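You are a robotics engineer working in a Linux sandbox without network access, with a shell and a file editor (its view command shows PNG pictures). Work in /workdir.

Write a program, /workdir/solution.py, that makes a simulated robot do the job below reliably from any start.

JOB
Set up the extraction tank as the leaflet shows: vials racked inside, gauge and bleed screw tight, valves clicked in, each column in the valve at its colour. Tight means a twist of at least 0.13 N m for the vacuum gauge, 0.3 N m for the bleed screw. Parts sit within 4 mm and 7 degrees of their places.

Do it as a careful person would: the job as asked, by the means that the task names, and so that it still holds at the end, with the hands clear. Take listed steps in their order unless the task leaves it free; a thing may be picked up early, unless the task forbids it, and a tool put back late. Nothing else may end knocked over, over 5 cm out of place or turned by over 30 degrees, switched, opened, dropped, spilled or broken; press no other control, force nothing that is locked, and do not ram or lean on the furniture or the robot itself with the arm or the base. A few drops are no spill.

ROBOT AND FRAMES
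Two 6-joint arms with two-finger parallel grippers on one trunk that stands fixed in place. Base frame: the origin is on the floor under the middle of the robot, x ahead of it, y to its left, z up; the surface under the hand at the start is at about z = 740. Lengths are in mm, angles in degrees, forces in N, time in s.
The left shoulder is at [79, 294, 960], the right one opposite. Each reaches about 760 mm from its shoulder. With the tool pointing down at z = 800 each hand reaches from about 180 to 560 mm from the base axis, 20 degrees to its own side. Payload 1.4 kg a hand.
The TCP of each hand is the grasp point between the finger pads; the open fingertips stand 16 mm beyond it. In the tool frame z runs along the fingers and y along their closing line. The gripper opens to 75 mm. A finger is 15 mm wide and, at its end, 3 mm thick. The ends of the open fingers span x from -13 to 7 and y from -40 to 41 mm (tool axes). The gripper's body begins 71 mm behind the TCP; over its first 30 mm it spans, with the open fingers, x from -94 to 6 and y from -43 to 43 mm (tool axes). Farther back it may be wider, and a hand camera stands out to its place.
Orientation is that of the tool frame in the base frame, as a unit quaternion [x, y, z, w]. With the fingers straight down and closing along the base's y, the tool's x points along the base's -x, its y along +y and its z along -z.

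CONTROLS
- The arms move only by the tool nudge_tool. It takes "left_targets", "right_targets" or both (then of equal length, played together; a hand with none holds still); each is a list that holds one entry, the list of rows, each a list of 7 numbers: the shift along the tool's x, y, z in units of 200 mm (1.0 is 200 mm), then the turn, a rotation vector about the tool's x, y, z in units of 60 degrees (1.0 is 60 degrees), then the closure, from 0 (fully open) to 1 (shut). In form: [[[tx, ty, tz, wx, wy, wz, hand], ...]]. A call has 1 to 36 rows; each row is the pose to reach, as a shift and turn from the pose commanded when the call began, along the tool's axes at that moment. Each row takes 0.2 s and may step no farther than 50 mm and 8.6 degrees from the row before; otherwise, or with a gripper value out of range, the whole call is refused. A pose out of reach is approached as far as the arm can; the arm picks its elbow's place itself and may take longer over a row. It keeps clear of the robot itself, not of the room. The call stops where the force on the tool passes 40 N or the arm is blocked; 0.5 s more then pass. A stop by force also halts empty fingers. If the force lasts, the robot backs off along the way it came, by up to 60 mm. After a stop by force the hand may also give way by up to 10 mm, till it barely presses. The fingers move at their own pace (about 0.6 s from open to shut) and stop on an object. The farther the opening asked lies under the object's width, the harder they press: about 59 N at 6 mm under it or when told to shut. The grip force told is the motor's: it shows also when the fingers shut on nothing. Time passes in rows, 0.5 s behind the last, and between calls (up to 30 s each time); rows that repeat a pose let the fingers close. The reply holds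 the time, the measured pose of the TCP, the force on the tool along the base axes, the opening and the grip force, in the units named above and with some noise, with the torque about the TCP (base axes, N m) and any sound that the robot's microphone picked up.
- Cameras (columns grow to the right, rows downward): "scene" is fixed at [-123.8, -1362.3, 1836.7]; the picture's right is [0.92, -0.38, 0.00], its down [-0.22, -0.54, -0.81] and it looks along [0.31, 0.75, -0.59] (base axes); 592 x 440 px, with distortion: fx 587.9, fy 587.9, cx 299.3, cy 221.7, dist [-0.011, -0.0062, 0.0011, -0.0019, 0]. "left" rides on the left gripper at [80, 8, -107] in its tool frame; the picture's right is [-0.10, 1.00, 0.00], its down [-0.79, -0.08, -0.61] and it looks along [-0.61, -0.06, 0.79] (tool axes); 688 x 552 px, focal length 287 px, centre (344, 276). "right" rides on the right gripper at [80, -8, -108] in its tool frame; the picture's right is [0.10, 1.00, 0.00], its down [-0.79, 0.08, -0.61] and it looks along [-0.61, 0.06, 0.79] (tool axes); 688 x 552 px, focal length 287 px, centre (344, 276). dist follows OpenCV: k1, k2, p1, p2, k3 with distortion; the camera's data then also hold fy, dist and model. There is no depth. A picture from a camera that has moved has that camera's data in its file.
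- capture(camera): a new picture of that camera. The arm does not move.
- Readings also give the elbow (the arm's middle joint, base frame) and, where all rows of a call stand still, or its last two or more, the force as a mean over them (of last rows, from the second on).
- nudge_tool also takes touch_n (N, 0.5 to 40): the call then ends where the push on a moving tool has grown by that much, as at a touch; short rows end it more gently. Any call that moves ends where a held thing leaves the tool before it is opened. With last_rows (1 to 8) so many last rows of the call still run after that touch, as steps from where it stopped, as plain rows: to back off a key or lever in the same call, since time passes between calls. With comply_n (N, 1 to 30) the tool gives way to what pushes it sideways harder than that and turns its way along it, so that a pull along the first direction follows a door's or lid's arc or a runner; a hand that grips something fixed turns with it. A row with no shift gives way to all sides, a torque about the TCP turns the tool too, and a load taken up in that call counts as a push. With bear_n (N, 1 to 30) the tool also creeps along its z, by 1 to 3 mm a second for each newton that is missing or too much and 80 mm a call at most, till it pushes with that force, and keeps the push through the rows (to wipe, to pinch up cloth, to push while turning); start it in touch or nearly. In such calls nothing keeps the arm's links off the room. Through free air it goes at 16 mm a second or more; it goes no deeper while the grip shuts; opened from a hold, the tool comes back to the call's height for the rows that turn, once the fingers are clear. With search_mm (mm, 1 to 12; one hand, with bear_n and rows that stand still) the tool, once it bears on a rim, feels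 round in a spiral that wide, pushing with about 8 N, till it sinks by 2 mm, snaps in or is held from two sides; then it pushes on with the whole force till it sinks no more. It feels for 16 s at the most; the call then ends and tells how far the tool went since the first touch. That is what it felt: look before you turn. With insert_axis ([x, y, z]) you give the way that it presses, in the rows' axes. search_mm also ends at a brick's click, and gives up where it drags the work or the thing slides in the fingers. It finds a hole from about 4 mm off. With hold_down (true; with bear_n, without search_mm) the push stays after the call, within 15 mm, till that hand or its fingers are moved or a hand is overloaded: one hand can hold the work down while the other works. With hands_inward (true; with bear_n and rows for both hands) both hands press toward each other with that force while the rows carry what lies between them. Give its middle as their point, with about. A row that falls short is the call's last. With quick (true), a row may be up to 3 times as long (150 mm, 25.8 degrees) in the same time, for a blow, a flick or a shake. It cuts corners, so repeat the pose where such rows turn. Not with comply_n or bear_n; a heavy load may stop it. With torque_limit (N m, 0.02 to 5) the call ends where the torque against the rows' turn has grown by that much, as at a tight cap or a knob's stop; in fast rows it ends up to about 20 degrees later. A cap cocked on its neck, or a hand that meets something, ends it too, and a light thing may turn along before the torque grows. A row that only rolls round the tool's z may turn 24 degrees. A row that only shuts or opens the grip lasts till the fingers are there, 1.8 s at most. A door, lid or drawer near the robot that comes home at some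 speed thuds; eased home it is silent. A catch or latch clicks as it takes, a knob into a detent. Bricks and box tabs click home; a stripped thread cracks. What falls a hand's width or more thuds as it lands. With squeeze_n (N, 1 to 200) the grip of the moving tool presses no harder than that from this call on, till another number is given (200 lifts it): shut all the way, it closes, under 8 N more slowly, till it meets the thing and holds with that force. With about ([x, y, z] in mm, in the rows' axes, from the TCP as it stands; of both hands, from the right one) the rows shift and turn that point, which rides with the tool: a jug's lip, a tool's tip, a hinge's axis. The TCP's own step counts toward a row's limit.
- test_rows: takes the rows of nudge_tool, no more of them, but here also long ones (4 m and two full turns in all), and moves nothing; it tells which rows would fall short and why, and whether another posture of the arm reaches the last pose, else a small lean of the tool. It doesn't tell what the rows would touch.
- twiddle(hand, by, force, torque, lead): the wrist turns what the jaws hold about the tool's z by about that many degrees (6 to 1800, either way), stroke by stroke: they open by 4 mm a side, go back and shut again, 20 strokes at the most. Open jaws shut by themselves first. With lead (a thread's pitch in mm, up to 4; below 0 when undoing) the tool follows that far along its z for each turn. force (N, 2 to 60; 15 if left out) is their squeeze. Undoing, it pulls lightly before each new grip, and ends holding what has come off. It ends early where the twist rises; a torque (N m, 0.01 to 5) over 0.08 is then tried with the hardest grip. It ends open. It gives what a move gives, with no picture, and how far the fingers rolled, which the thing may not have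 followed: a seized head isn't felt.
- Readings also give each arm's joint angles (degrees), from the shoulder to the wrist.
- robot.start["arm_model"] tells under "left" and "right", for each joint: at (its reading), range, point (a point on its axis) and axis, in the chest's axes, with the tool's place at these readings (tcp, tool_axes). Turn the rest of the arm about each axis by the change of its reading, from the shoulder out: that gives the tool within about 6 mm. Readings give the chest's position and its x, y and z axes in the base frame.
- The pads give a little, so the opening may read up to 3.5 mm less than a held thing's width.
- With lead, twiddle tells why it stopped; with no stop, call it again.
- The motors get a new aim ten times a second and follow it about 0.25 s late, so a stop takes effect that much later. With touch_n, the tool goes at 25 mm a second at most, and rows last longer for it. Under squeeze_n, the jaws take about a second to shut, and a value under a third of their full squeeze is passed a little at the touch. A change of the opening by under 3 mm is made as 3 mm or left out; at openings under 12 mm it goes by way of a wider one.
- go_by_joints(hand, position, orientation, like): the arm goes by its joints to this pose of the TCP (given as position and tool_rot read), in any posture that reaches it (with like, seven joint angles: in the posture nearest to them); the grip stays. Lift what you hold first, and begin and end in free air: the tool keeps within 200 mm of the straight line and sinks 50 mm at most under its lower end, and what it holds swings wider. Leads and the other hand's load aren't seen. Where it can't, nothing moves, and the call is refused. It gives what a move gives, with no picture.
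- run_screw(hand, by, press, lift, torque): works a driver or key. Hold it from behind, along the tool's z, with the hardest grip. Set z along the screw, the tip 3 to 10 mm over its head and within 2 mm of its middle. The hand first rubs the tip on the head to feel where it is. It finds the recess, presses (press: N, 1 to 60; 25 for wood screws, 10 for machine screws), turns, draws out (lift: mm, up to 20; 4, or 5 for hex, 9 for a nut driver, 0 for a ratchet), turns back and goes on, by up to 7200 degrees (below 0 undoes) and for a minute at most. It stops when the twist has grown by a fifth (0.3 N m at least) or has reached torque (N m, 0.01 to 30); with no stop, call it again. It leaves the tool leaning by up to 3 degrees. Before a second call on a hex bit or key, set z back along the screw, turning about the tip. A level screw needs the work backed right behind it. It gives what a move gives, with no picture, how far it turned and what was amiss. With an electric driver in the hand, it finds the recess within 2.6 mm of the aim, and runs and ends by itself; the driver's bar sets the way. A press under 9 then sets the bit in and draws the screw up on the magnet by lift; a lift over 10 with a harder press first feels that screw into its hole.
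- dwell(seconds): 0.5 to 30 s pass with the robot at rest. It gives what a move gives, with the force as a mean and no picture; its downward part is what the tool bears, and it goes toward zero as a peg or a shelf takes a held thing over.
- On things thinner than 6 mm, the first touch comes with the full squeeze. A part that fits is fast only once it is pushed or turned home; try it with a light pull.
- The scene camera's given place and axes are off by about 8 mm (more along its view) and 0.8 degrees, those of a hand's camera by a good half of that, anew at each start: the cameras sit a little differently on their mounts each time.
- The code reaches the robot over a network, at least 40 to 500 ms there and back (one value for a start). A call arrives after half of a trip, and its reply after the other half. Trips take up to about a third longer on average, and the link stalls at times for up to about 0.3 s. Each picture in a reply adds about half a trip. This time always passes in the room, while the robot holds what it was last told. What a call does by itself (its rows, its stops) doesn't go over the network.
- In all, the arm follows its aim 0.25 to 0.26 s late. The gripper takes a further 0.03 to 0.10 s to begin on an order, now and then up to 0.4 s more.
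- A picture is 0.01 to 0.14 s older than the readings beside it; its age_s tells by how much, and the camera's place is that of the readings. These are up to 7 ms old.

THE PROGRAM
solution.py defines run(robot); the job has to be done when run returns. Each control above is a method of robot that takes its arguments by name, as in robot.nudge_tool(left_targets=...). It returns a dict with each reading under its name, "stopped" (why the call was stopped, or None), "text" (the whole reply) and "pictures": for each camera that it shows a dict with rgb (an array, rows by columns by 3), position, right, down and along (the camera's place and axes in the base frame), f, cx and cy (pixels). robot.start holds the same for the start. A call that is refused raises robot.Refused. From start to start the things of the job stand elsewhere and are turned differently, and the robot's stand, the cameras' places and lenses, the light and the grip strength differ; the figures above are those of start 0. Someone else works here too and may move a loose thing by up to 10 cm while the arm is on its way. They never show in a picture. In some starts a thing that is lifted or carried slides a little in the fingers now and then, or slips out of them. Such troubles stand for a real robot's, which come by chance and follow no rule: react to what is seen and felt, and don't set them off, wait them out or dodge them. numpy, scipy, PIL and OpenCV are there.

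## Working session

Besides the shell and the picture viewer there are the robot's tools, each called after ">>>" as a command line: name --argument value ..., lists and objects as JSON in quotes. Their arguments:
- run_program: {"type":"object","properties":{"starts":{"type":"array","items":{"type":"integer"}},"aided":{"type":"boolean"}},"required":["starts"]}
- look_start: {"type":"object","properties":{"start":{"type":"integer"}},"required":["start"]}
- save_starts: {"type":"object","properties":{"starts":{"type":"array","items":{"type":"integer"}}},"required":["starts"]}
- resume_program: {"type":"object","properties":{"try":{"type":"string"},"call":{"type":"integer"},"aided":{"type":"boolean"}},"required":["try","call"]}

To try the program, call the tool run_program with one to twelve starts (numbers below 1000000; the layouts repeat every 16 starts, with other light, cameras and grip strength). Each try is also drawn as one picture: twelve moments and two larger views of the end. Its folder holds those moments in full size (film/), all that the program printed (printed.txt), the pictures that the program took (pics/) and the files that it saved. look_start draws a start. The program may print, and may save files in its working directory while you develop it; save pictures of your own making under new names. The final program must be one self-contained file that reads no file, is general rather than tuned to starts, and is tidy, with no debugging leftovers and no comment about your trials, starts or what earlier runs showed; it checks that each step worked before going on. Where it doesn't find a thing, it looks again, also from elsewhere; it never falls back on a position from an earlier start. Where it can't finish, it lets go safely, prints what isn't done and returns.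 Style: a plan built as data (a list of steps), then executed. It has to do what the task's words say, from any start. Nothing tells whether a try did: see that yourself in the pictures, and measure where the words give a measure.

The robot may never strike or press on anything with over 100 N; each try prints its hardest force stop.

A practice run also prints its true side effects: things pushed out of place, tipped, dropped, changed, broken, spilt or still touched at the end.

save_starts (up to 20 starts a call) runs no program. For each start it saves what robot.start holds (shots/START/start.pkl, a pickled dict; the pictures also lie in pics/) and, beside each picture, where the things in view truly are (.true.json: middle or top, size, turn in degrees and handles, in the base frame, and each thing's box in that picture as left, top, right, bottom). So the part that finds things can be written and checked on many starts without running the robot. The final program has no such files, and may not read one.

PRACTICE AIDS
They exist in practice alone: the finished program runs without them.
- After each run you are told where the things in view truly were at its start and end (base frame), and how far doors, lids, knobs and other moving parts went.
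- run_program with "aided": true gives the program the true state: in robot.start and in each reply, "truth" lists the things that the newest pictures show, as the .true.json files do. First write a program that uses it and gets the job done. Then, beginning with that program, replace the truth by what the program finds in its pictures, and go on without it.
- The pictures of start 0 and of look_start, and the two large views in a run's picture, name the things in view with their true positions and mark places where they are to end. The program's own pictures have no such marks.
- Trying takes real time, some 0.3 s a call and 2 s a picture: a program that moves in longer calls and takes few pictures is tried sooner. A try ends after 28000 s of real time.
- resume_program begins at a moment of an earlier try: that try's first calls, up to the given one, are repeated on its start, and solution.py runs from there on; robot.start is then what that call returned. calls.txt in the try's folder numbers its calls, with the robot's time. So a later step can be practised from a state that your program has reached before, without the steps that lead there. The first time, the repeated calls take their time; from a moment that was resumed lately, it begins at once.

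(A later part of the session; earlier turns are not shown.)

```bash
cd /workdir; cat src/c_sight.py
```

```text
# ---------------------------------------------------------------- what is believed

class Thing:
    """A part, or a camera: its frame within its parent, which is a hand, another thing or nothing."""

    def __init__(self, kind, slot):
        self.kind, self.slot = kind, slot
        self.name = kind + " column" * (kind in COLOURS)
        self.shape = SHAPES.get(kind)
        self.local, self.parent = None, None
        self.big = self.shape is not None and self.shape.radius > 60
        self.lost = self.shape is not None
        self.misses = 0                           # how many pictures in a row have failed to show it
        self.sunk_to = 0.0                        # the height up to which it is in a holder
        self.failed = []                          # the hands and grips that have not worked on it
        self.goal = None                          # the seat that it is bound for
        self.fast = False                         # whether a catch or a thread holds it there

    def pose(self):
        return self.local if self.parent is None else self.parent.pose() @ self.local

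    def middle(self):
        return apply(self.pose(), self.shape.centre)

    def root(self):
        return self if self.parent is None else self.parent.root()

    def twists(self):
        """How the frame moves (at the base's origin) with each uncertain number."""
        J, R = np.zeros((6, UNKNOWNS)), np.eye(3)
        if self.parent is not None:
            J, R = self.parent.twists(), self.parent.pose()[:3, :3]
        J[:, self.slot] = carried(-self.pose()[:3, 3]) @ np.kron(np.eye(2), R)
        return J

    def correct(self, step):
        self.local = twisted(self.local, step, self.local[:3, 3])


# A place within a host (None: the bench). It is entered from depth mm above; a thing less than slack mm over it is in.
# Its lock is what makes a thing fast there, if anything does: "snap" or "thread".
Seat = namedtuple("Seat", "host frame depth slack lock", defaults=(4.0, None))


def seat_frame(seat):
    return seat.frame if seat.host is None else seat.host.pose() @ seat.frame


def offset_from(thing, seat):
    """How far a thing is beside and above its seat, and by how many degrees it leans.

    A long thing is measured at its worse end, a round one at its foot or where it passes the seat's mouth."""
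    T, S = thing.pose(), seat_frame(seat)
    sunk = np.clip(S[2, 3] + seat.depth - T[2, 3], 0, seat.depth)
    points = np.outer([-1, 1], [thing.shape.half[0], 0, 0]) if thing.big else [sunk * UP]
    errors = apply(T, points) - apply(S, points)
    return np.linalg.norm(errors[:, :2], axis=1).max(), errors[:, 2].max(), np.degrees(np.arccos(np.clip(T[:3, 2] @ S[:3, 2], -1, 1)))


def is_in(thing, seat):
    beside, above, lean = offset_from(thing, seat)
    if seat.host is None:
        return beside < 18 and above < 8 and lean < 30
    return beside < 3.5 + (2 if thing.big else seat.depth / 30) and -5 < above < seat.slack and lean < 12


class Hand:
    """The true tool frame of an arm. Its errors: 6 joint offsets, 6 of play, 2 of sag and 5 of the shoulder's place."""

    def __init__(self, drive, slot):
        self.drive, self.name, self.chain, self.slot = drive, drive.name, drive.chain, slot
        self.side = 1 if self.name == "left" else -1
        self.errors = np.r_[np.zeros(12), SAG, np.zeros(5)]
        self.q, self.opening = drive.q, drive.opening
        self.parent = self.camera = self.held = self.gripped = self.source = self.grey = None
        self.kind, self.lost = "hand", False
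        self.cache = (None, None)

    @property
    def shape(self):
        return gripper(round(self.opening), self.side)

    def holds(self):
        return self.held is not None and self.opening > 0.65 * self.gripped

    def effects(self, q):
        torques = self.chain.weight_torques(q)
        return np.c_[np.eye(6), np.eye(6), torques * [0, 1, 1, 0, 0, 0], torques * [0, 0, 0, 1, 1, 1]]

    def base(self):
        return twisted(np.eye(4), np.r_[self.errors[14:], 0], self.chain.points[0])

    def forward(self, q):
        """The true tool frame and joint axes for a reading."""
        T, points, axes = self.chain.forward(q + self.effects(q) @ self.errors[:14])
        base = self.base()
        return base @ T, apply(base, points), axes @ base[:3, :3].T

    def solve(self, T, exact=True):
        """The reading at which the tool truly has a frame; None if it is out of reach."""
        true = self.chain.solve(inverse(self.base()) @ T)
        if true is None:
            return None
        q = true - self.errors[:6]
        if exact:
            q = true - self.effects(q) @ self.errors[:14]
        return q if self.leeway(q) > 0 else None

    def leeway(self, q):
        """How many degrees the tightest joint has left, as it is read and as it truly stands."""
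        offsets = self.errors[:6]
        return np.degrees(min((q + np.minimum(offsets, 0) - self.chain.low - STAY_OFF).min(),
                              (self.chain.high - STAY_OFF * [1, 1, 0, 1, 1, 1] - q - np.maximum(offsets, 0)).min()))

    def trunk_room(self, q, opening=40):
        """How far the hand keeps from the robot's body, both truly and as the robot reckons."""
        corners = gripper(round(opening), self.side).extremes
        return TRUNK.distance(np.vstack([apply(T, corners) for T in (self.forward(q)[0], self.chain.forward(q)[0])])).min()

    def state(self):
        key = self.q.tobytes() + self.errors.tobytes()
        if key != self.cache[0]:
            self.cache = key, self.forward(self.q)
        return self.cache[1]

    def pose(self):
        return self.state()[0]

    def root(self):
        return self

    def twists(self):
        _, points, axes = self.state()
        J = np.zeros((6, UNKNOWNS))
        J[:, self.slot] = np.c_[np.vstack([np.cross(points, axes).T, axes.T]) @ self.effects(self.q),
                                carried(-points[0])[:, :5]]
        return J

    def correct(self, step):
        self.errors = self.errors + step


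ARM_ERRORS = 19
UNKNOWNS = 2 * ARM_ERRORS + 6 * 26
COARSE = 4                                        # pixels to one of a rendering
PLAY = np.radians([0.07, 0.06, 0.08, 0.12, 0.1, 0.1])
STAY_OFF = np.radians([2, 2, 10, 1.5, 20, 1.5])    # from the joints' ends and from singular postures
SAG = np.radians([0.03, 0.45])                    # per N m, of the big and of the small joints


def carried(offset):
    """Takes a twist to a point that lies at an offset from its own."""
    M = np.eye(6)
    M[:3, 3:] = np.cross(offset, np.eye(3))
    return M


def twisted(T, twist, centre):
    R = turn(twist[3:])
    return frame(centre + twist[:3] + R @ (T[:3, 3] - centre), R @ T[:3, :3])


def spread(mm, degrees):
    """Covariance of a twist from its standard deviations along and about each axis."""
    return np.diag(np.r_[np.broadcast_to(mm, 3), np.radians(np.broadcast_to(degrees, 3))] ** 2)


class Belief:
    """A Kalman filter over the arms' errors, the cameras' mounts and the poses of all parts."""

    def __init__(self, body, pictures):
        self.cov = np.zeros((UNKNOWNS, UNKNOWNS))
        self.hands = {name: Hand(drive, slice(ARM_ERRORS * k, ARM_ERRORS * (k + 1)))
                      for k, (name, drive) in enumerate(body.drives.items())}
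        self.things = []
        self.area = None                          # the corners of the part of the bench that the job takes up
        for name, hand in self.hands.items():
            picture = pictures[name]
            axes = Rotation.from_matrix(np.c_[picture["right"], picture["down"], picture["along"]]).as_matrix()
            hand.camera = self.add("camera")
            hand.camera.local, hand.camera.parent = inverse(hand.drive.told) @ frame(picture["position"], axes), hand
        self.forget_arms()

    def add(self, kind):
        first = 2 * ARM_ERRORS + 6 * len(self.things)
        self.things.append(Thing(kind, slice(first, first + 6)))
        return self.things[-1]

    def known(self):
        return [thing for thing in self.things if thing.shape and not thing.root().lost]

    def lose(self, thing):
        thing.local, thing.parent, thing.lost = thing.pose(), None, True

    def other(self, hand):
        return self.hands["right" if hand.name == "left" else "left"]

    def reset(self, block, cov):
        self.cov[block.slot, :] = self.cov[:, block.slot] = 0
        self.cov[block.slot, block.slot] = cov

    def forget_arms(self):
        for hand in self.hands.values():
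            self.reset(hand, np.diag(np.r_[np.radians([0.8, 0.8, 0.8, 2.8, 1.6, 2.2]), PLAY, 0.6 * SAG,
                                           13, 4, 4, np.radians([0.4, 0.8])] ** 2))
            self.reset(hand.camera, spread([6, 5, 7], 0.6))

    def put(self, thing, T, cov, parent=None, pivot=None):
        """Sets a pose anew; cov is about the pivot and along the parent's axes."""
        thing.local, thing.parent, thing.lost = T if parent is None else inverse(parent.pose()) @ T, parent, False
        thing.misses = 0
        self.reset(thing, 0.0)
        self.loosen(thing, cov, thing.middle() if pivot is None else pivot)

    def loosen(self, thing, cov, pivot):
        R = np.eye(3) if thing.parent is None else thing.parent.pose()[:3, :3]
        M = carried((thing.pose()[:3, 3] - pivot) @ R)
        self.cov[thing.slot, thing.slot] += M @ cov @ M.T

    def advance(self, readings):
        """Takes new joint readings and openings; the play fades with the way gone."""
        for name, (q, opening) in readings.items():
            hand = self.hands[name]
            kept = np.exp(-np.abs(q - hand.q).max() / 0.5)
            play = slice(hand.slot.start + 6, hand.slot.start + 12)
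            self.cov[play, :] *= kept
            self.cov[:, play] *= kept
            self.cov[play, play] += np.diag(PLAY ** 2 * (1 - kept ** 2))
            hand.errors = hand.errors * np.r_[np.ones(6), np.full(6, kept), np.ones(7)]
            hand.q, hand.opening = q, opening

    def link(self, thing, seer):
        """How a thing's middle moves against another frame with each uncertain number."""
        return carried(apply(thing.pose(), thing.shape.centre)) @ (thing.twists() - seer.twists())

    def doubt(self, thing, seer):
        H = self.link(thing, seer)
        return H @ self.cov @ H.T

    def slack(self, hand, point):
        """How unsure it is where a point by the known things lies, as a hand's camera sees it."""
        anchors = [thing.twists() for thing in self.known() if thing.parent is None][:1]
        H = carried(point) @ (hand.camera.twists() - sum(anchors))
        return H @ self.cov @ H.T

    def scene(self, without=None):
        things = self.known() + list(self.hands.values())
        return [(thing.shape, thing.pose()) for thing in things if thing is not without] + [(TRUNK, np.eye(4))]

    def rendering(self, view):
        """Coarse pictures of the depth, the colour and the number of the known things in a view."""
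        self.advance(view.readings)
        eye = view.hand.camera.pose()
        grid = np.dstack(np.meshgrid(*(np.arange(0, n, COARSE) + (COARSE - 1) / 2 for n in view.size)))
        rays = view.rays(eye, grid.reshape(-1, 2))
        reach, colour, owner = cast(self.scene(), eye[:3, 3], rays)
        depth = (reach * (rays @ eye[:3, 2])).astype(np.float32).reshape(grid.shape[:2])
        near = cv2.erode(depth, np.ones((5, 5)))
        return np.where(near < 135, near, depth), colour.reshape(*depth.shape, 3).astype(np.float32), owner.reshape(depth.shape)

    def misfit(self, fit):
        """The twist from where a fit saw its thing to where it is believed to be."""
        now, seen = fit.thing.pose(), fit.camera.pose() @ fit.relative
        centre = fit.thing.shape.centre
        return np.r_[apply(now, centre) - apply(seen, centre), turn_of(now[:3, :3] @ seen[:3, :3].T)]

    def surprise(self, fit):
        """Squared Mahalanobis distance between a fit and the belief."""
        weight, pull = fit.information()
        pull = pull - weight @ self.misfit(fit)
        return float(pull @ np.linalg.pinv(weight + weight @ self.doubt(fit.thing, fit.camera) @ weight, 1e-13) @ pull)

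    def update(self, fit):
        total = np.zeros(UNKNOWNS)
        for _ in range(4):
            weight, pull = fit.information()
            H = self.link(fit.thing, fit.camera)
            gain = self.cov @ H.T @ np.linalg.inv(np.eye(6) + weight @ H @ self.cov @ H.T)
            step = gain @ (pull - weight @ (self.misfit(fit) - H @ total)) - total
            total += step
            for block in [*self.hands.values(), *self.things]:
                if block.parent is not None or block.shape is not None and step[block.slot].any():
                    block.correct(step[block.slot])
            if norm((H @ step) * [1, 1, 1, 200, 200, 200]) < 1:
                break
        self.cov -= gain @ weight @ H @ self.cov
        self.cov = (self.cov + self.cov.T) / 2


# ---------------------------------------------------------------- pictures

class View:
    """One picture of a hand camera, in multiples of the bench's colour."""

    def __init__(self, belief, hand, picture, readings):
        self.hand, self.readings = hand, readings
        self.focal, self.middle = picture["f"], np.array([picture["cx"], picture["cy"]]) - 0.5
        rgb = cv2.GaussianBlur(np.asarray(picture["rgb"], np.float32), (0, 0), 0.7)
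        self.size = np.array(rgb.shape[1::-1])
        belief.advance(readings)
        pixels = np.dstack(np.meshgrid(*(np.arange(6, n, 12) for n in self.size))).reshape(-1, 2)
        eye, rays = self.eye()[:3, 3], self.rays(self.eye(), pixels)
        reach = (BENCH - eye[2]) / np.minimum(rays[:, 2], -1e-3)
        bare = (reach < 450) & within_reach(eye + reach[:, None] * rays) & np.isinf(cast(belief.scene(), eye, rays)[0])
        if bare.sum() > 200 or hand.grey is None:
            hand.grey = commonest(rgb[pixels[bare, 1], pixels[bare, 0]], hand.grey)
        self.image, self.ceiling = rgb / hand.grey.astype(np.float32), 255 / hand.grey

    def eye(self):
        """The camera's frame when the picture was taken, by what is now known of the arm."""
        return self.hand.forward(self.readings[self.hand.name][0])[0] @ self.hand.camera.local

    def project(self, camera, points):
        local = (points - camera[:3, 3]) @ camera[:3, :3]
        pixels = self.middle + self.focal * local[..., :2] / np.maximum(local[..., 2:], 1.0)
        return pixels, local

    def rays(self, camera, pixels):
        return unit(np.c_[(pixels - self.middle) / self.focal, np.ones(len(pixels))]) @ camera[:3, :3].T

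    def inside(self, pixels, border=4):
        return ((pixels >= border) & (pixels <= self.size - 1 - border)).all(-1)


def sample(image, pixels):
    return cv2.remap(image, pixels.astype(np.float32), None, cv2.INTER_LINEAR, borderMode=cv2.BORDER_REPLICATE)


def commonest(colours, guess=None):
    grey = np.percentile(colours, 60, axis=0) if guess is None else guess
    for width in (0.35, 0.25, 0.15, 0.1):
        near = np.abs(colours / grey - 1).max(1) < width
        grey = np.median(colours[near], axis=0) if near.any() else grey
    return grey


def within_reach(places):
    return (places[:, 0] > 130) & (places[:, 0] < 780) & (np.abs(places[:, 1]) < 720)


def cast(scene, eye, rays):
    """Distance, colour and place in the scene (a list of shapes with frames) of what each ray hits."""
    reach, colour, owner = np.full(len(rays), np.inf), np.ones((len(rays), 3)), np.full(len(rays), -1)
    for k, (shape, T) in enumerate(scene):
        to = apply(T, shape.centre) - eye
        near = np.flatnonzero(to @ to - np.maximum(rays @ to, 0) ** 2 < shape.radius ** 2)
        if len(near):
            t, tone, normal = shape.cast(apply(inverse(T), eye), rays[near] @ T[:3, :3])
            first = t < reach[near]
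            near = near[first]
            reach[near], owner[near] = t[first], k
            colour[near] = tone[first] * (0.67 + 0.33 * normal[first] @ T[2, :3])[:, None]
    return reach, colour, owner


class Fit:
    """Fits the edges of a thing to a picture, starting from a pose with a given doubt."""

    def __init__(self, view, thing, T, doubt, others):
        self.view, self.thing, self.others = view, thing, others
        self.camera = view.hand.camera
        self.eye = self.camera.pose()
        self.T, self.moved = T, np.zeros(6)
        self.support = self.amount = 0.0
        self.doubt = doubt + spread(0.3, 0.1)
        if self.outline() and (not self.search() or self.outline()):
            self.refine()
        self.relative = inverse(self.eye) @ self.T

    def outline(self):
        """Chooses the edge points that show, each with the step of colour expected across it."""
        view, shape, eye = self.view, self.thing.shape, self.eye[:3, 3]
        scale = norm(apply(self.T, shape.centre) - eye) / view.focal
        points, directions = shape.edges(apply(inverse(self.T), eye), scale * (5 if self.thing.big else 2.2))
        points, directions = apply(self.T, points), directions @ self.T[:3, :3].T
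        pixels, local = view.project(self.eye, points)
        along = view.project(self.eye, points + directions)[0] - pixels
        keep = view.inside(pixels) & (local[:, 2] > 30) & (np.linalg.norm(along, axis=1) * scale > 0.25)
        points, pixels, across = points[keep], pixels[keep], unit(along[keep])[:, ::-1] * [1, -1]
        if len(points) < 8:
            return False
        offsets = np.array([0, -1.4, 1.4])[:, None, None]
        scene = [(shape, self.T)] + self.others
        reach, colour, owner = (a.reshape(3, len(points), -1) for a in
                                cast(scene, eye, view.rays(self.eye, (pixels + offsets * across).reshape(-1, 2))))
        depth = np.linalg.norm(points - eye, axis=1)
        wide = cast(self.others, eye, view.rays(self.eye, (pixels + 2.5 * offsets[1:] * across).reshape(-1, 2)))[0]
        self.expect(colour[1], colour[2])
        keep = (reach[0, :, 0] > depth - 0.8) & (wide.reshape(2, -1).min(0) > depth - 6) & (self.size > 1.5)
        keep &= (owner[1:, :, 0] == 0).any(0) & ((points[:, 2] > self.thing.sunk_to) | self.thing.big)
        self.points, self.across = apply(inverse(self.T), points[keep]), across[keep]
        self.expect(colour[1, keep], colour[2, keep])
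        return keep.sum() >= 8

    def expect(self, before, after):
        """Sets the steps of colour in a measure that makes little of light and shade on either side."""
        before, after = np.minimum(before, self.view.ceiling), np.minimum(after, self.view.ceiling)
        sides = np.stack([before, after], 2)
        self.whiten = np.linalg.inv(np.linalg.cholesky(0.065 ** 2 * np.eye(3) + 0.1 ** 2 * sides @ sides.transpose(0, 2, 1)))
        step = np.einsum("nij,nj->ni", self.whiten, after - before)
        self.contrast, self.size = unit(step), np.linalg.norm(step, axis=1)
        self.worth, self.brighter = np.minimum(self.size / 4, 1), np.sign((after - before).sum(1))

    def profiles(self, offsets):
        """How sharply the colour steps as expected, at offsets across each edge; and the edges' leverage."""
        points = apply(self.T, self.points)
        pixels, local = self.view.project(self.eye, points)
        lever = np.c_[self.across, -(self.across * local[:, :2]).sum(1) / local[:, 2]] * self.view.focal / local[:, 2:]
        lever = lever @ self.eye[:3, :3].T
        lever = np.c_[lever, np.cross(points - apply(self.T, self.thing.shape.centre), lever)]
        if offsets is None:
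            return lever
        places = pixels[:, None] + offsets[:, None] * self.across[:, None]
        half = 0.8 * self.across[:, None]
        steps = (sample(self.view.image, places + half) - sample(self.view.image, places - half)) @ self.whiten.transpose(0, 2, 1)
        along = np.einsum("ntc,nc->nt", steps, self.contrast)
        stray = np.sqrt(np.maximum((steps ** 2).sum(2) - along ** 2, 0))
        return np.maximum(along - 0.4 * stray, 0) * self.view.inside(places, 1), lever

    def shift(self, twist):
        self.T = twisted(self.T, twist, apply(self.T, self.thing.shape.centre))
        self.moved += twist

    def search(self):
        """Tries many poses within the doubt; says whether the best lies well off the first."""
        root = np.linalg.cholesky(self.doubt + 1e-12 * np.eye(6))
        width = np.percentile(np.linalg.norm(self.profiles(None) @ root, axis=1), 90)
        if width < 0.7:
            return False
        span = min(3 * width + 2, 60)
        step = 0.5 if span < 12 else 1.0
        offsets = np.arange(-span, span, step)
        strength, lever = self.profiles(offsets)
        strength = (strength / (strength + 0.12 * self.size[:, None])).astype(np.float32)
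        strength *= self.worth[:, None] * 60 / self.worth.sum()
        some = slice(None, None, len(lever) // 300 + 1)
        strength, lever = strength[some] * some.step, lever[some] @ root
        random = np.random.default_rng(0)
        best, scatter = np.zeros((1, 6)), 1.2
        while True:
            blur = max(0.25 * scatter * width, 0.5)
            smooth = cv2.GaussianBlur(strength, (2 * int(3 * blur / step) + 1, 1), blur / step) * max(1.0, blur / 1.2)
            tries = np.vstack([best, best[random.integers(len(best), size=700)] + scatter * random.normal(size=(700, 6))])
            at = np.clip((tries @ lever.T + span) / step + 0.5, 0, len(offsets) - 1).astype(int)
            score = smooth[np.arange(len(lever)), at].sum(1) - 0.25 * (tries ** 2).sum(1)
            best = tries[np.argsort(-score)[:12]]
            if scatter * width < 0.8:
                break
            scatter *= 0.6
        self.shift(root @ best[0])
        return np.abs(lever @ best[0]).max() > 2

    def refine(self):
        offsets = np.arange(-3, 3.01, 0.5)
        prior = np.linalg.inv(self.doubt)
        for window in (1.6, 1.2, 1.0, 0.8):
            strength, lever = self.profiles(offsets)
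            rows = np.arange(len(strength))
            peak = np.clip((strength * np.exp(-0.5 * (offsets / (1.5 * window)) ** 2)).argmax(1), 2, len(offsets) - 3)
            for _ in range(2):
                peak = np.clip(peak + np.sign(strength[rows, peak + 1] - strength[rows, peak - 1]).astype(int)
                               * (np.maximum(strength[rows, peak + 1], strength[rows, peak - 1]) > strength[rows, peak]),
                               1, len(offsets) - 2)
            before, top, after = (strength[rows, peak + k] for k in (-1, 0, 1))
            error = offsets[peak] + 0.25 * (after - before) / np.maximum(2 * top - before - after, 1e-6)
            sure = np.clip((top - 0.12) / (0.14 * self.size), 0, 1) * (top >= np.maximum(before, after))
            error = np.clip(error, -3, 3)
            weights = sure * self.worth / (1 + (error / window) ** 2) ** 2 / 0.6 ** 2
            # Blur lets bright parts swell into dark ones; that shared shift is left out of the fit.
            swell = self.brighter * weights / np.sqrt(weights.sum() + 1 / 0.25 ** 2)
            self.weight = lever.T @ (weights[:, None] * lever) - np.outer(swell @ lever, swell @ lever)
            self.pull = lever.T @ (weights * error) - (swell @ lever) * (swell @ error)
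            step = np.linalg.solve(self.weight + prior, self.pull - prior @ self.moved)
            self.shift(step)
            self.pull -= self.weight @ step
        self.errors, self.sure = error - lever @ step, sure
        worth = self.worth ** 2
        self.amount = worth.sum()
        self.support = float((worth * sure * (np.abs(self.errors) < 1.2)).sum() / worth.sum())

    def information(self):
        """The fit as a quadratic in the thing's twist, no sharper than the shapes are true."""
        R = np.kron(np.eye(2), self.camera.pose()[:3, :3] @ self.eye[:3, :3].T)
        soften = np.linalg.inv(np.eye(6) + self.weight @ spread(0.2, 10 / self.thing.shape.radius))
        return R @ soften @ self.weight @ R.T, R @ soften @ self.pull


class FingerFit(Fit):
    """Fits the outline of a hand's own open fingers, which tells how its camera is mounted."""

    def outline(self):
        hand, points, across = self.thing, [], []
        for sign in (-1, 1):
            outer = np.c_[FINGER[:, 1], sign * (hand.opening / 2 + FINGER[:, 3]), FINGER[:, 0]]
            inner = np.c_[FINGER[:, 2], np.full(len(FINGER), sign * hand.opening / 2), FINGER[:, 0]]
            for line, outward in ((outer[1:-1], sign), (inner[1:-2], -sign)):
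                for a, b in zip(line, line[1:]):
                    points.append(spaced(a, b, 1.5))
                    ends = self.view.project(self.eye, apply(self.T, [a, b, a + [0, outward, 0]]))[0]
                    normal = unit(ends[1] - ends[0])[::-1] * [1, -1]
                    across.append(np.tile(normal * np.sign(normal @ (ends[2] - ends[0])), (len(points[-1]), 1)))
        self.points, self.across = np.vstack(points), np.vstack(across)
        self.expect(np.full((len(self.points), 3), 0.4), np.ones((len(self.points), 3)))
        return True
```

```bash
cd /workdir; cat src/d_search.py src/e_room.py
```

```text
# ---------------------------------------------------------------- finding things

def marks(tone, weight, x=(0,), y=(0,), z=(0,), beside=(0,)):
    """Points of a thing that show a tone (or, with a weight below zero, don't); beside is across the line of sight."""
    points = np.array([[a, b, c, d] for a in x for b in y for c in z for d in beside], float)
    return tone, weight, points


def both(*values):
    return [sign * value for value in values for sign in (-1, 1)]


def block_marks(tone, x, y, z):
    return [marks(tone, 1, both(x - 6, 0.62 * x, x / 5), both(y - 6), [z]),
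            marks(tone, -0.6, both(x - 15, x / 3), both(y + 12), [z / 2]), marks(tone, -0.4, both(x + 12), both(6), [z / 2])]


MARKS = {
    "lid": [marks(colour, 0.2, [x - 5, x + 5], both(28), [12]) for x, colour in zip(SLOTS, COLOURS)],
    "rack": block_marks("teal", 121, 30, 3) + [marks("teal", 0.5, both(85, 51, 17), both(8), [52])],
    "tank": [marks("black", 0.6, both(135, 90, 30), both(45), [7]), marks("black", 0.4, both(126, 80, 30), both(35), [92]),
             marks("floor", 0.4, both(110, 60, 20), both(15), [13]), marks("black", -0.6, both(110, 60, 20), both(15), [13])],
    "strip": block_marks("slate", 118, 16, 14) + [marks("black", 0.3, STORES, z=[14])],
    "tray": block_marks("slate", 118, 19, 24) + [marks("brown", 0.3, STORES, z=[30])],
    "vial": [marks("brown", 1, z=[30, 45, 58], beside=both(3)), marks("brown", -0.7, z=[30, 45, 58], beside=both(12)),
             marks("brown", -0.2, z=[82])],
    "gauge": [marks("white", 1, both(8), both(8), [33]), marks("brass", 0.5, z=[3], beside=both(4)),
              marks("black", 0.4, z=[20], beside=both(19)), marks("white", -0.7, z=[33], beside=both(23)),
              marks("black", -0.2, z=[20], beside=both(27))],
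    "screw": [marks("brass", 1, z=[18, 26], beside=both(7)), marks("brass", -0.7, z=[18, 26], beside=both(18)),
              marks("brass", -0.4, z=[-18, 50])],
    "valve": [marks("black", 1, z=[15, 22, 28], beside=both(2.5)), marks("black", -0.8, z=[15, 22, 28], beside=both(11)),
              marks("black", -0.25, z=[42]), marks("black", -0.25, z=[3]), marks("white", 0.15, z=[4])],
    **{colour: [marks(colour, 1, z=[29, 38, 47], beside=both(3)), marks(colour, -0.6, z=[29, 47], beside=both(12)),
                marks(colour, -0.4, z=[12, 66]), marks("white", 0.3, z=[16, 62, 68])] for colour in COLOURS},
}
TILTS = {"vial": [0, 0, 90], "valve": [90, 90, 0, 180], "gauge": [0, 0, 0, 54, 90, 180], "screw": [0, 0, 0, 74, 90, 180],
         **{colour: [0, 0, 90, 90, 55, 180] for colour in COLOURS}}
TELLTALES = {"lid": 5, "gauge": 2}                # how many of a thing's first marks a search may start from
HOLDERS = {"strip": (5, 14), "tray": (5, 24)}     # the heights of a hole's floor and of its mouth
HOLDER_OF = {"vial": "tray", "valve": "strip", **dict.fromkeys(COLOURS, "strip")}
SLOPPY = {"black": 0.14, "white": 0.05, "floor": 0.02}
# The height that a thing is most nearly mirrored about, and the gain of support and the amount of edges that show it reversed.
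ENDS = {"valve": (21, 0.17, 30), **dict.fromkeys(COLOURS, (38.75, 0.035, 85))}


def end_for_end(kind):
    return frame([0, 0, 2 * ENDS[kind][0]], np.diag([1.0, -1.0, -1.0]))


def likeness(image, tone, gloss=0.0, ceiling=np.inf):
    """From 0 to 1: how much each pixel looks like a tone, in light or shade."""
    own = np.log(np.minimum(np.array(TONES[tone]) + gloss, ceiling) + 0.06).astype(np.float32)
    logs = np.log(image + np.float32(0.06)) - own
    light = logs.mean(-1)
    hue = ((logs - light[..., None]) ** 2).sum(-1) / (0.012 + 0.4 * norm(own - own.mean()) + SLOPPY.get(tone, 0)) ** 2
    darker, lighter = {"black": (1.5, 0.22), "white": (0.17, 1.0), "slate": (0.5, 0.25), "floor": (0.2, 0.3)}.get(tone, (0.7, 0.4))
    return np.exp(-0.5 * (hue + (light / np.where(light < 0, darker, lighter)) ** 2))


class Relief:
    """How high over the bench something can rest at each place: on top of some things, or else at a given level."""

    def __init__(self, things, level=0.0):
        self.heights = np.full((100, 200), level)
        for thing in things:
            cloud = apply(thing.pose(), thing.shape.cloud)
            np.maximum.at(self.heights, self.cells(cloud[:, :2]), cloud[:, 2] - BENCH)
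        raised = self.heights[self.heights > 3]
        self.levels = raised if len(raised) else [level]

    def cells(self, places):
        return tuple(np.clip(places / 10 + [0, 100], 0, [99, 199]).astype(int).T)

    def __call__(self, places):
        return self.heights[self.cells(places)]


def enlarged(coarse):
    return cv2.resize(coarse, None, fx=COARSE, fy=COARSE, interpolation=cv2.INTER_NEAREST)


class Search:
    """Looks for things in several pictures by scoring a great many poses."""

    def __init__(self, belief, views, relief=None):
        self.belief, self.views, self.relief = belief, views, relief
        self.eyes = [view.eye() for view in views]
        self.random = np.random.default_rng(0)
        self.maps = {}
        self.covers = [belief.rendering(view) for view in views]

    def map(self, k, tone):
        """Likeness to a tone; not a number where a known thing accounts for that tone."""
        if (k, tone) not in self.maps:
            depth, colour, _ = self.covers[k]
            known = cv2.dilate((np.isfinite(depth) & (likeness(colour, tone) > 0.3)).astype(np.uint8), np.ones((2, 2)))
            view, glosses = self.views[k], (0, 0.22) if tone in COLOURS else (0,)
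            like = np.max([likeness(view.image, tone, gloss, view.ceiling) for gloss in glosses], 0).astype(np.float16)
            like[enlarged(known) > 0] = np.nan
            self.maps[k, tone] = like
        return self.maps[k, tone]

    def holes(self, kind):
        """Where a thing of a kind could stand in a holder."""
        holders = [thing for thing in self.belief.known() if thing.kind == HOLDER_OF.get(kind)]
        return np.array([apply(holder.pose(), [x, 0, 0])[:2] for holder in holders for x in STORES]).reshape(-1, 2)

    def frames(self, kind, poses):
        """Places, axes and hidden heights for rows of x and y of the middle, heading and tilt."""
        shape, levels = SHAPES[kind], np.zeros((len(poses), 2))
        if self.relief is not None:
            ahead = shape.half[0] * np.c_[np.cos(np.radians(poses[:, 2])), np.sin(np.radians(poses[:, 2]))] * (shape.radius > 60)
            levels[:, 0] = np.max([self.relief(poses[:, :2] + share * ahead) for share in (-0.8, -0.4, 0, 0.4, 0.8)], 0)
        for hole in self.holes(kind):
            levels[(np.linalg.norm(poses[:, :2] - hole, axis=1) < 5) & (poses[:, 3] == 0)] = HOLDERS[HOLDER_OF[kind]]
        R = Rotation.from_euler("ZY", poses[:, 2:], degrees=True).as_matrix()
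        lowest = (R[:, 2] @ shape.extremes.T).min(1)
        return np.c_[poses[:, :2] - (R @ shape.centre)[:, :2], BENCH + levels[:, 0] - lowest], R, levels[:, 1]

    def score(self, kind, poses):
        places, R, _ = self.frames(kind, poses)
        total, count = np.zeros(len(poses)), np.zeros(len(poses))
        local = np.vstack([points for _, _, points in MARKS[kind]])
        centres = (places[:, None] + local[:, :3] @ R.transpose(0, 2, 1)).astype(np.float32)
        for k, (view, eye) in enumerate(zip(self.views, self.eyes)):
            beside = unit(np.cross(R[:, :, 2], places - eye[:3, 3])).astype(np.float32)
            pixels, ahead = view.project(eye.astype(np.float32), centres + local[:, 3:].astype(np.float32) * beside[:, None])
            u, v = np.clip(pixels + 0.5, 0, view.size - 1).astype(int).transpose(2, 0, 1)
            shown = view.inside(pixels) & (ahead[..., 2] > 40) & (self.covers[k][0][v // COARSE, u // COARSE] > ahead[..., 2] - 6)
            first, worth, seen = 0, 0, 0
            for tone, weight, points in MARKS[kind]:
                part = slice(first, first + len(points))
                first = part.stop
                like = self.map(k, tone)[v[:, part], u[:, part]].astype(np.float32)
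                valid = shown[:, part] & ~np.isnan(like)
                worth = worth + weight * np.where(valid, like - 0.25 * (weight > 0), 0).mean(1)
                seen = seen + (weight > 0) * weight * valid.mean(1)
            total += np.maximum(worth, -0.1)
            count += seen
        return total / (count + 0.8)

    def seeds(self, kind, count, zone):
        """Random poses that each bring one of the thing's marks onto a pixel of its tone."""
        poses = []
        for k, (view, eye) in enumerate(zip(self.views, self.eyes)):
            tone, _, points = MARKS[kind][k % TELLTALES.get(kind, 1)]
            v, u = np.nonzero((self.map(k, tone) > 0.45) & (enlarged(self.covers[k][0]) > 130))
            if len(u):
                pick = self.random.integers(len(u), size=4 * count // len(self.views))
                rays = view.rays(eye, np.c_[u[pick], v[pick]])
                tries = np.c_[np.zeros((len(pick), 2)), self.random.uniform(-180, 180, len(pick)),
                              self.random.choice(TILTS.get(kind, [0]), len(pick))]
                tries[::2, 2] = 90 * np.round(tries[::2, 2] / 90) + wrap(tries[::2, 2], 90) / 4
                places, R, _ = self.frames(kind, tries)
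                mark = places + np.einsum("nij,nj->ni", R, points[self.random.integers(len(points), size=len(pick)), :3])
                if self.relief is not None:
                    mark[:, 2] += self.random.choice(self.relief.levels, len(pick)) - self.relief(tries[:, :2])
                reach = (mark[:, 2] - eye[2, 3]) / np.minimum(rays[:, 2], -1e-3)
                tries[:, :2] = eye[:2, 3] + reach[:, None] * rays[:, :2] - mark[:, :2]
                poses.append(tries[zone(tries[:, :2]) & (reach < 650)])
        poses = np.vstack(poses + [np.zeros((0, 4))])
        crowd = np.unique(poses[:, :2] // 12, axis=0, return_inverse=True, return_counts=True)
        return poses[np.argsort(self.random.random(len(poses)) * crowd[2][crowd[1].ravel()] ** 0.7)[:count]]

    def varied(self, kind, poses, mm):
        """Poses near the given ones; when the scatter is wide, some small things get another way to rest."""
        shape, count = SHAPES[kind], len(poses)
        poses, noise = poses.copy(), self.random.normal(size=(count, 5)) * mm
        if mm > 3 and shape.radius < 60:
            poses[::2, 2:] = np.c_[self.random.uniform(-180, 180, count), self.random.choice(TILTS.get(kind, [0]), count)][::2]
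        along = np.radians(poses[:, 2])
        poses[:, :2] += noise[:, :2] + 2 * (shape.radius > 60) * noise[:, 4:] * np.c_[np.cos(along), np.sin(along)]
        poses[:, 2] += noise[:, 2] * 60 / shape.radius
        poses[:, 3] += noise[:, 3] * 30 / shape.radius * (poses[:, 3] % 180 > 0)
        return poses

    def candidates(self, kind, wanted, zone):
        """The best poses at places apart from each other."""
        shape = SHAPES[kind]
        poses = self.seeds(kind, 3000 + 250 * wanted, zone)
        if not len(poses):
            return []
        scores = self.score(kind, poses)
        for mm in (6, 5, 4, 3, 2, 1.4, 1):
            order = np.argsort(-scores)
            poses, scores = poses[order], scores[order]
            free, groups = np.ones(len(poses), bool), []
            while free.any() and len(groups) < (3 if mm > 4 else 1) * wanted:
                offsets = poses[:, :2] - poses[free.argmax(), :2]
                if shape.radius > 60:
                    offsets = offsets @ spin(poses[free.argmax(), 2])[:2, :2] * [0.12, 0.6]
                near = free & (np.linalg.norm(offsets, axis=1) < 13 + 0.2 * shape.radius * (shape.radius < 60))
                near &= (poses[:, 3] == 0) == (poses[free.argmax(), 3] == 0)
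                groups.append(np.resize(np.flatnonzero(near)[:6], 60 if mm > 4 else 150))
                free &= ~near
            tries = self.varied(kind, poses[np.concatenate(groups)], mm)
            poses, scores = np.vstack([poses, tries]), np.r_[scores, self.score(kind, tries)]
        holes = self.holes(kind)
        poses = np.vstack([poses[[group[0] for group in groups]], np.c_[holes, np.zeros_like(holes)][zone(holes)]])
        return [(score, frame(place, R), hidden) for score, place, R, hidden in zip(self.score(kind, poses), *self.frames(kind, poses))
                if score > 0.03]

    def verify(self, kind, T, hidden):
        """Fits the edges in the nearest pictures; gives the thing and the share of its edges that are there."""
        thing = Thing(kind, None)
        thing.local, thing.sunk_to = T, BENCH + hidden + 1
        lengthwise = np.r_[T[:3, 0] * 8 * (kind in HOLDERS), 0, 0, 0]
        doubt, fits = resting_doubt(thing, 3) + np.outer(lengthwise, lengthwise), []
        middle = apply(T, thing.shape.centre)
        for k in np.argsort([norm(eye[:3, 3] - middle) for eye in self.eyes]):
            view = self.views[k]
            self.belief.advance(view.readings)
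            fit = Fit(view, thing, thing.local, doubt + self.belief.slack(view.hand, middle), self.belief.scene())
            if fit.amount > 5:
                fits.append(fit)
                if fit.support > 0.5:
                    gain = doubt @ np.linalg.inv(doubt + self.belief.slack(view.hand, middle) + 1e-9 * np.eye(6))
                    thing.local = twisted(thing.local, gain @ fit.moved, apply(thing.local, thing.shape.centre))
                    doubt = doubt - gain @ (doubt - np.linalg.inv(np.linalg.inv(fit.doubt) + fit.weight) @ gain.T)
                    doubt = (doubt + doubt.T) / 2
            if len(fits) == 4:
                break
        return thing, sum(fit.amount * fit.support for fit in fits) / (sum(fit.amount for fit in fits) + 6)

    def find(self, wanted, zone, spare, least):
        """For counts of kinds, the best things that don't overlap."""
        rated = []
        for kind, count in wanted.items():
            for score, T, hidden in self.candidates(kind, 2 * count + spare, zone):
                ends = [T, T @ end_for_end(kind)] if kind in ENDS and abs(T[2, 2]) < 0.5 else [T]
                thing, support = max((self.verify(kind, end, hidden) for end in ends), key=lambda pair: pair[1])
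                cloud = apply(thing.local, thing.shape.cloud)
                cloud = cloud[cloud[:, 2] > thing.sunk_to]
                room = np.min([np.full(len(cloud), -0.5)] + [other.shape.distance(apply(inverse(other.pose()), cloud))
                                                             for other in self.belief.known()], 0)
                support += 0.08 * (hidden > 0) - 0.05 * (0.25 < abs(T[2, 2]) < 0.98)
                support -= 0.03 * max(-room.min() - 2, 0) + 2 * max(np.mean(room < -0.5) - 0.1, 0)
                if support > least - 0.12 * thing.big:
                    rated.append((support + 0.5 * score, thing))
        found = []
        for _, thing in sorted(rated, key=lambda pair: -pair[0]):
            apart = all(other.shape.distance(apply(inverse(other.pose()), thing.middle()[None]))[0] > 1
                        for other in found + self.belief.known() if other.kind not in ("tank", "rack"))
            if apart and sum(other.kind == thing.kind for other in found) < wanted[thing.kind]:
                found.append(thing)
        return found


def resting_doubt(thing, mm, share=1.0):
    """How unsure the pose is of a thing that lies, is perched or stands in a holder or on the bench; share scales all but its place."""
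    lowest = apply(thing.pose(), thing.shape.extremes)[:, 2].min()
    if lowest > max(BENCH + 4, thing.sunk_to):
        return spread([mm, mm, 4 * share], [6 * share, 6 * share, 60 * mm / thing.shape.radius])
    if abs(thing.pose()[2, 2]) < 0.98:
        return spread([mm, mm, 1.5 * share], [5 * share, 5 * share, 60 * mm / thing.shape.radius])
    if thing.sunk_to > BENCH + 5:
        return spread([mm, mm, 0.5 * share], [1.5 * share, 1.5 * share, 1])
    return spread([mm, mm, 0.3 * share], [0.15 * share, 0.15 * share, 40 * mm / thing.shape.radius])

# ---------------------------------------------------------------- keeping clear

AMPLE = 20.0                                      # more clearance than this is of no interest
WRIST_MOTOR = [0, 25, 50, 72]                     # how far the middle of it stands out along the fifth axis
LIFT = np.radians([0, -6, 0, 3, 0, 0])            # a change of posture that raises the hand
ROAM = np.radians([9, 6, 12, 14, 12, 18])         # how far a detour strays at each bend


class Room:
    """What one hand, and what it carries, has to keep clear of."""

    def __init__(self, belief, hand, without=(), alone=False):
        self.hand, self.area = hand, belief.area
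        self.floor = min([BENCH] + [apply(thing.pose(), thing.shape.extremes)[:, 2].min() for thing in without])
        solids = [(thing.shape, thing.pose()) for thing in belief.known() if thing not in without and thing.root() is not hand]
        solids.append((TRUNK, np.eye(4)))
        self.solids = [(shape, inverse(T)) for shape, T in solids]
        self.boxes = np.array([np.sort(apply(T, shape.extremes), 0)[[0, -1]] for shape, T in solids])
        other = belief.other(hand)
        T, joints, axes = other.state()
        links = [spaced(a, b, 40) for a, b in zip(joints[1:4], joints[2:5])] + [joints[4] + 20 * other.side * axes[4]]
        self.balls = np.vstack(links + [apply(T, [[-44, 0, -150], [-50, -25, -80], [-50, 25, -80], [0, 0, -25], [50, 0, -115]])])
        if alone:
            self.balls = self.balls[:0]

    def distance(self, points, margins=0.0):
        """The least distance of some points from the surroundings, less their margins."""
        margins, points = np.broadcast_to(margins, len(points)), np.ascontiguousarray(points.T)
        low, high, height = points.min(1), points.max(1), points[2] - self.floor
        least = min(AMPLE, (height - margins).min() + 2)
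        if self.area is None:
            least = min(least, height.min() - 120)
        else:
            # Whatever stands around the job's own parts is taken to rise steeply.
            (_, right), (back, left) = self.area
            beyond = np.maximum(points[0] - back, np.maximum(points[1] - left, right - points[1])) - 20
            least = min(least, (np.maximum((height - 2.4 * beyond) / 2.6, height - 240) - margins)[beyond > 0].min(initial=AMPLE))
        apart = np.linalg.norm(np.maximum(np.maximum(self.boxes[:, 0] - high, low - self.boxes[:, 1]), 0), axis=1) - margins.max()
        for k in np.argsort(apart):
            if apart[k] > max(least, 0):
                break
            shape, into = self.solids[k]
            local = into[:3, :3] @ points + into[:3, 3:]
            near = (np.abs(local - shape.centre[:, None]) < (shape.half + max(least, 0) + margins.max())[:, None]).all(0)
            if near.any():
                least = min(least, (shape.distance(local[:, near].T) - margins[near]).min())
        for ball in self.balls[np.linalg.norm(self.balls - np.clip(self.balls, low, high), axis=1) < 65 + AMPLE]:
            least = min(least, np.linalg.norm(points - ball[:, None], axis=0).min() - 65)
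        return least

    def clearance(self, T, opening):
        """Of the hand at a frame; the farther from the fingertips, the more room is asked for."""
        cloud = gripper(round(opening), self.hand.side).cloud
        return self.distance(apply(T, cloud), 0.045 * (np.linalg.norm(cloud, axis=1) + 10))

    def arm_room(self, q, opening):
        """Of the forearm and the wrist at a posture, and of the hand from the robot's body."""
        T, joints, axes = self.hand.forward(q)
        wrist = apply(T, self.hand.chain.wrist)
        motor = wrist + np.outer(WRIST_MOTOR, self.hand.side * axes[4])
        links = np.vstack([spaced(joints[2], joints[3], 30), spaced(joints[3], wrist, 20), motor])
        return min(self.distance(links, 46.0), self.hand.trunk_room(q, opening) - 11)

    def passage(self, q, opening):
        """Of the hand, its forearm and its load at a posture."""
        T = self.hand.forward(q)[0]
        least = min(self.clearance(T, opening), self.arm_room(q, opening))
        held = self.hand.held
        return least if held is None else min(least, self.distance(apply(T @ held.local, held.shape.cloud)))

    def course(self, postures, mm=14.0):
        """Postures a short way apart along straight joint moves."""
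        out = []
        for a, b in zip(postures, postures[1:]):
            way, degrees = gap(self.hand.chain.forward(a)[0], self.hand.chain.forward(b)[0])
            count = int(max(way, 2.2 * degrees, 3 * np.degrees(np.abs(b - a).max())) / mm) + 1
            out += [a + (b - a) * (k + 1) / count for k in range(count)]
        return out

    def route(self, start, goal, opening, least_lift=0):
        """Postures to pass on a clear way between two others: with the arm raised as far as is needed, or else by a detour."""
        hand, random = self.hand, np.random.default_rng(least_lift)
        ends = [(hand.chain.forward(q)[0][:3, 3], self.passage(q, opening)) for q in (start, goal)]

        def is_clear(postures, wanted):
            course = self.course(postures)
            return all(hand.leeway(q) > 0 for q in postures if q is not start and q is not goal) and all(
                self.passage(q, opening) > min(wanted, *(least - 1.5 + wanted / 100 * norm(hand.chain.forward(q)[0][:3, 3] - p)
                                                         for p, least in ends))
                for q in (course[k] for k in random.permutation(len(course))))

        for lifts in sorted(product(range(least_lift, 5), repeat=2), key=sum):
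            vias = [q + lift * LIFT for q, lift in zip((start, goal), lifts) if lift]
            if is_clear([start, *vias, goal], 15):
                return [*vias, goal]
        trees = [[start]], [[goal]]
        for k in range(1500):
            wanted, tree, facing = max(15 - k / 50, 4), trees[k % 2], trees[1 - k % 2]
            branch = tree[random.integers(len(tree)) if k % 4 < 2 else 0]
            q = branch[-1] + random.uniform(0.1, 1.2) * (random.uniform(0, 4) * LIFT + random.normal(size=6) * ROAM)
            if is_clear([branch[-1], q], wanted):
                tree.append(branch + [q])
                nearest = min(facing, key=lambda other: norm(other[-1] - q) + 0.2 * len(other))
                if is_clear([q, nearest[-1]], wanted):
                    return (tree[-1] + nearest[::-1])[::1 - 2 * (k % 2)][1:]
        raise Trouble("there is no clear way for the %s hand" % hand.name)


# ---------------------------------------------------------------- moving the hands

class Arms:
    """Moves the hands by what is believed of them."""

    def __init__(self, body, belief):
        self.body, self.belief = body, belief

    def sync(self):
        self.belief.advance(self.body.readings())

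    def follow(self, hand, path, wrenches=None, **options):
        done = self.body.follow({hand.name: path}, wrenches and {hand.name: wrenches}, **options)
        self.sync()
        return done

    def open(self, hand, mm, **options):
        hand.drive.closure = float(np.clip(1 - mm / FULL_OPENING, 0, 1))
        self.body.send({hand.name: [hand.drive.aim] * 3}, **options)
        self.sync()

    def check_hold(self, hand):
        if hand.held is not None and not hand.holds():
            raise Trouble("the %s has slipped out" % hand.held.name)

    def travel(self, hand, goal, opening=None):
        """Goes to a posture by a clear way; by a higher one if it is stopped."""
        if opening is not None:
            hand.drive.closure = 1 - opening / FULL_OPENING
        self.sync()
        for least_lift in range(3):
            room = Room(self.belief, hand)
            course = np.array([hand.q] + room.course([hand.q] + room.route(hand.q, goal, max(hand.opening, opening or 0), least_lift)))
            count = int(0.55 * len(course)) + 2
            along = (1 - np.cos(np.linspace(0, np.pi, count + 1)[1:])) / 2 * (len(course) - 1)
            done = self.follow(hand, list(np.array([np.interp(along, np.arange(len(course)), joint) for joint in course.T]).T))
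            self.check_hold(hand)
            if done:
                return
        raise Trouble("the %s arm was stopped on its way" % hand.name)

    def rise(self, hand, mm):
        """Lifts a hand straight up, as far as it gets."""
        start = hand.pose()
        path = [hand.solve(shifted(start, z * UP)) for z in np.linspace(0, mm, int(abs(mm) / 9) + 2)[1:]]
        path = [q for q in path if q is not None]
        if path:
            self.follow(hand, path)

    def relax(self, hand):
        self.follow(hand, [hand.q] * 2, slop=0)

    def rest_posture(self, hand):
        return hand.solve(tool([270, 440 * hand.side, 1000], 30 * hand.side, 10))

    def park(self, hand):
        self.sync()
        if np.abs(hand.q - self.rest_posture(hand)).max() > 0.15:
            self.travel(hand, self.rest_posture(hand))

    def straight(self, hand, goal, mm=12.0, start=None):
        """Postures along a straight line to a frame."""
        start = hand.pose() if start is None else start
        way, degrees = gap(start, goal)
        count = int(max(way, 2.5 * degrees) / mm) + 1
        path = [hand.solve(blend(start, goal, (k + 1) / count)) for k in range(count)]
        if path[-1] is None:
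            raise Trouble("the %s hand can't reach that far" % hand.name)
        return [q for q in path if q is not None]
```

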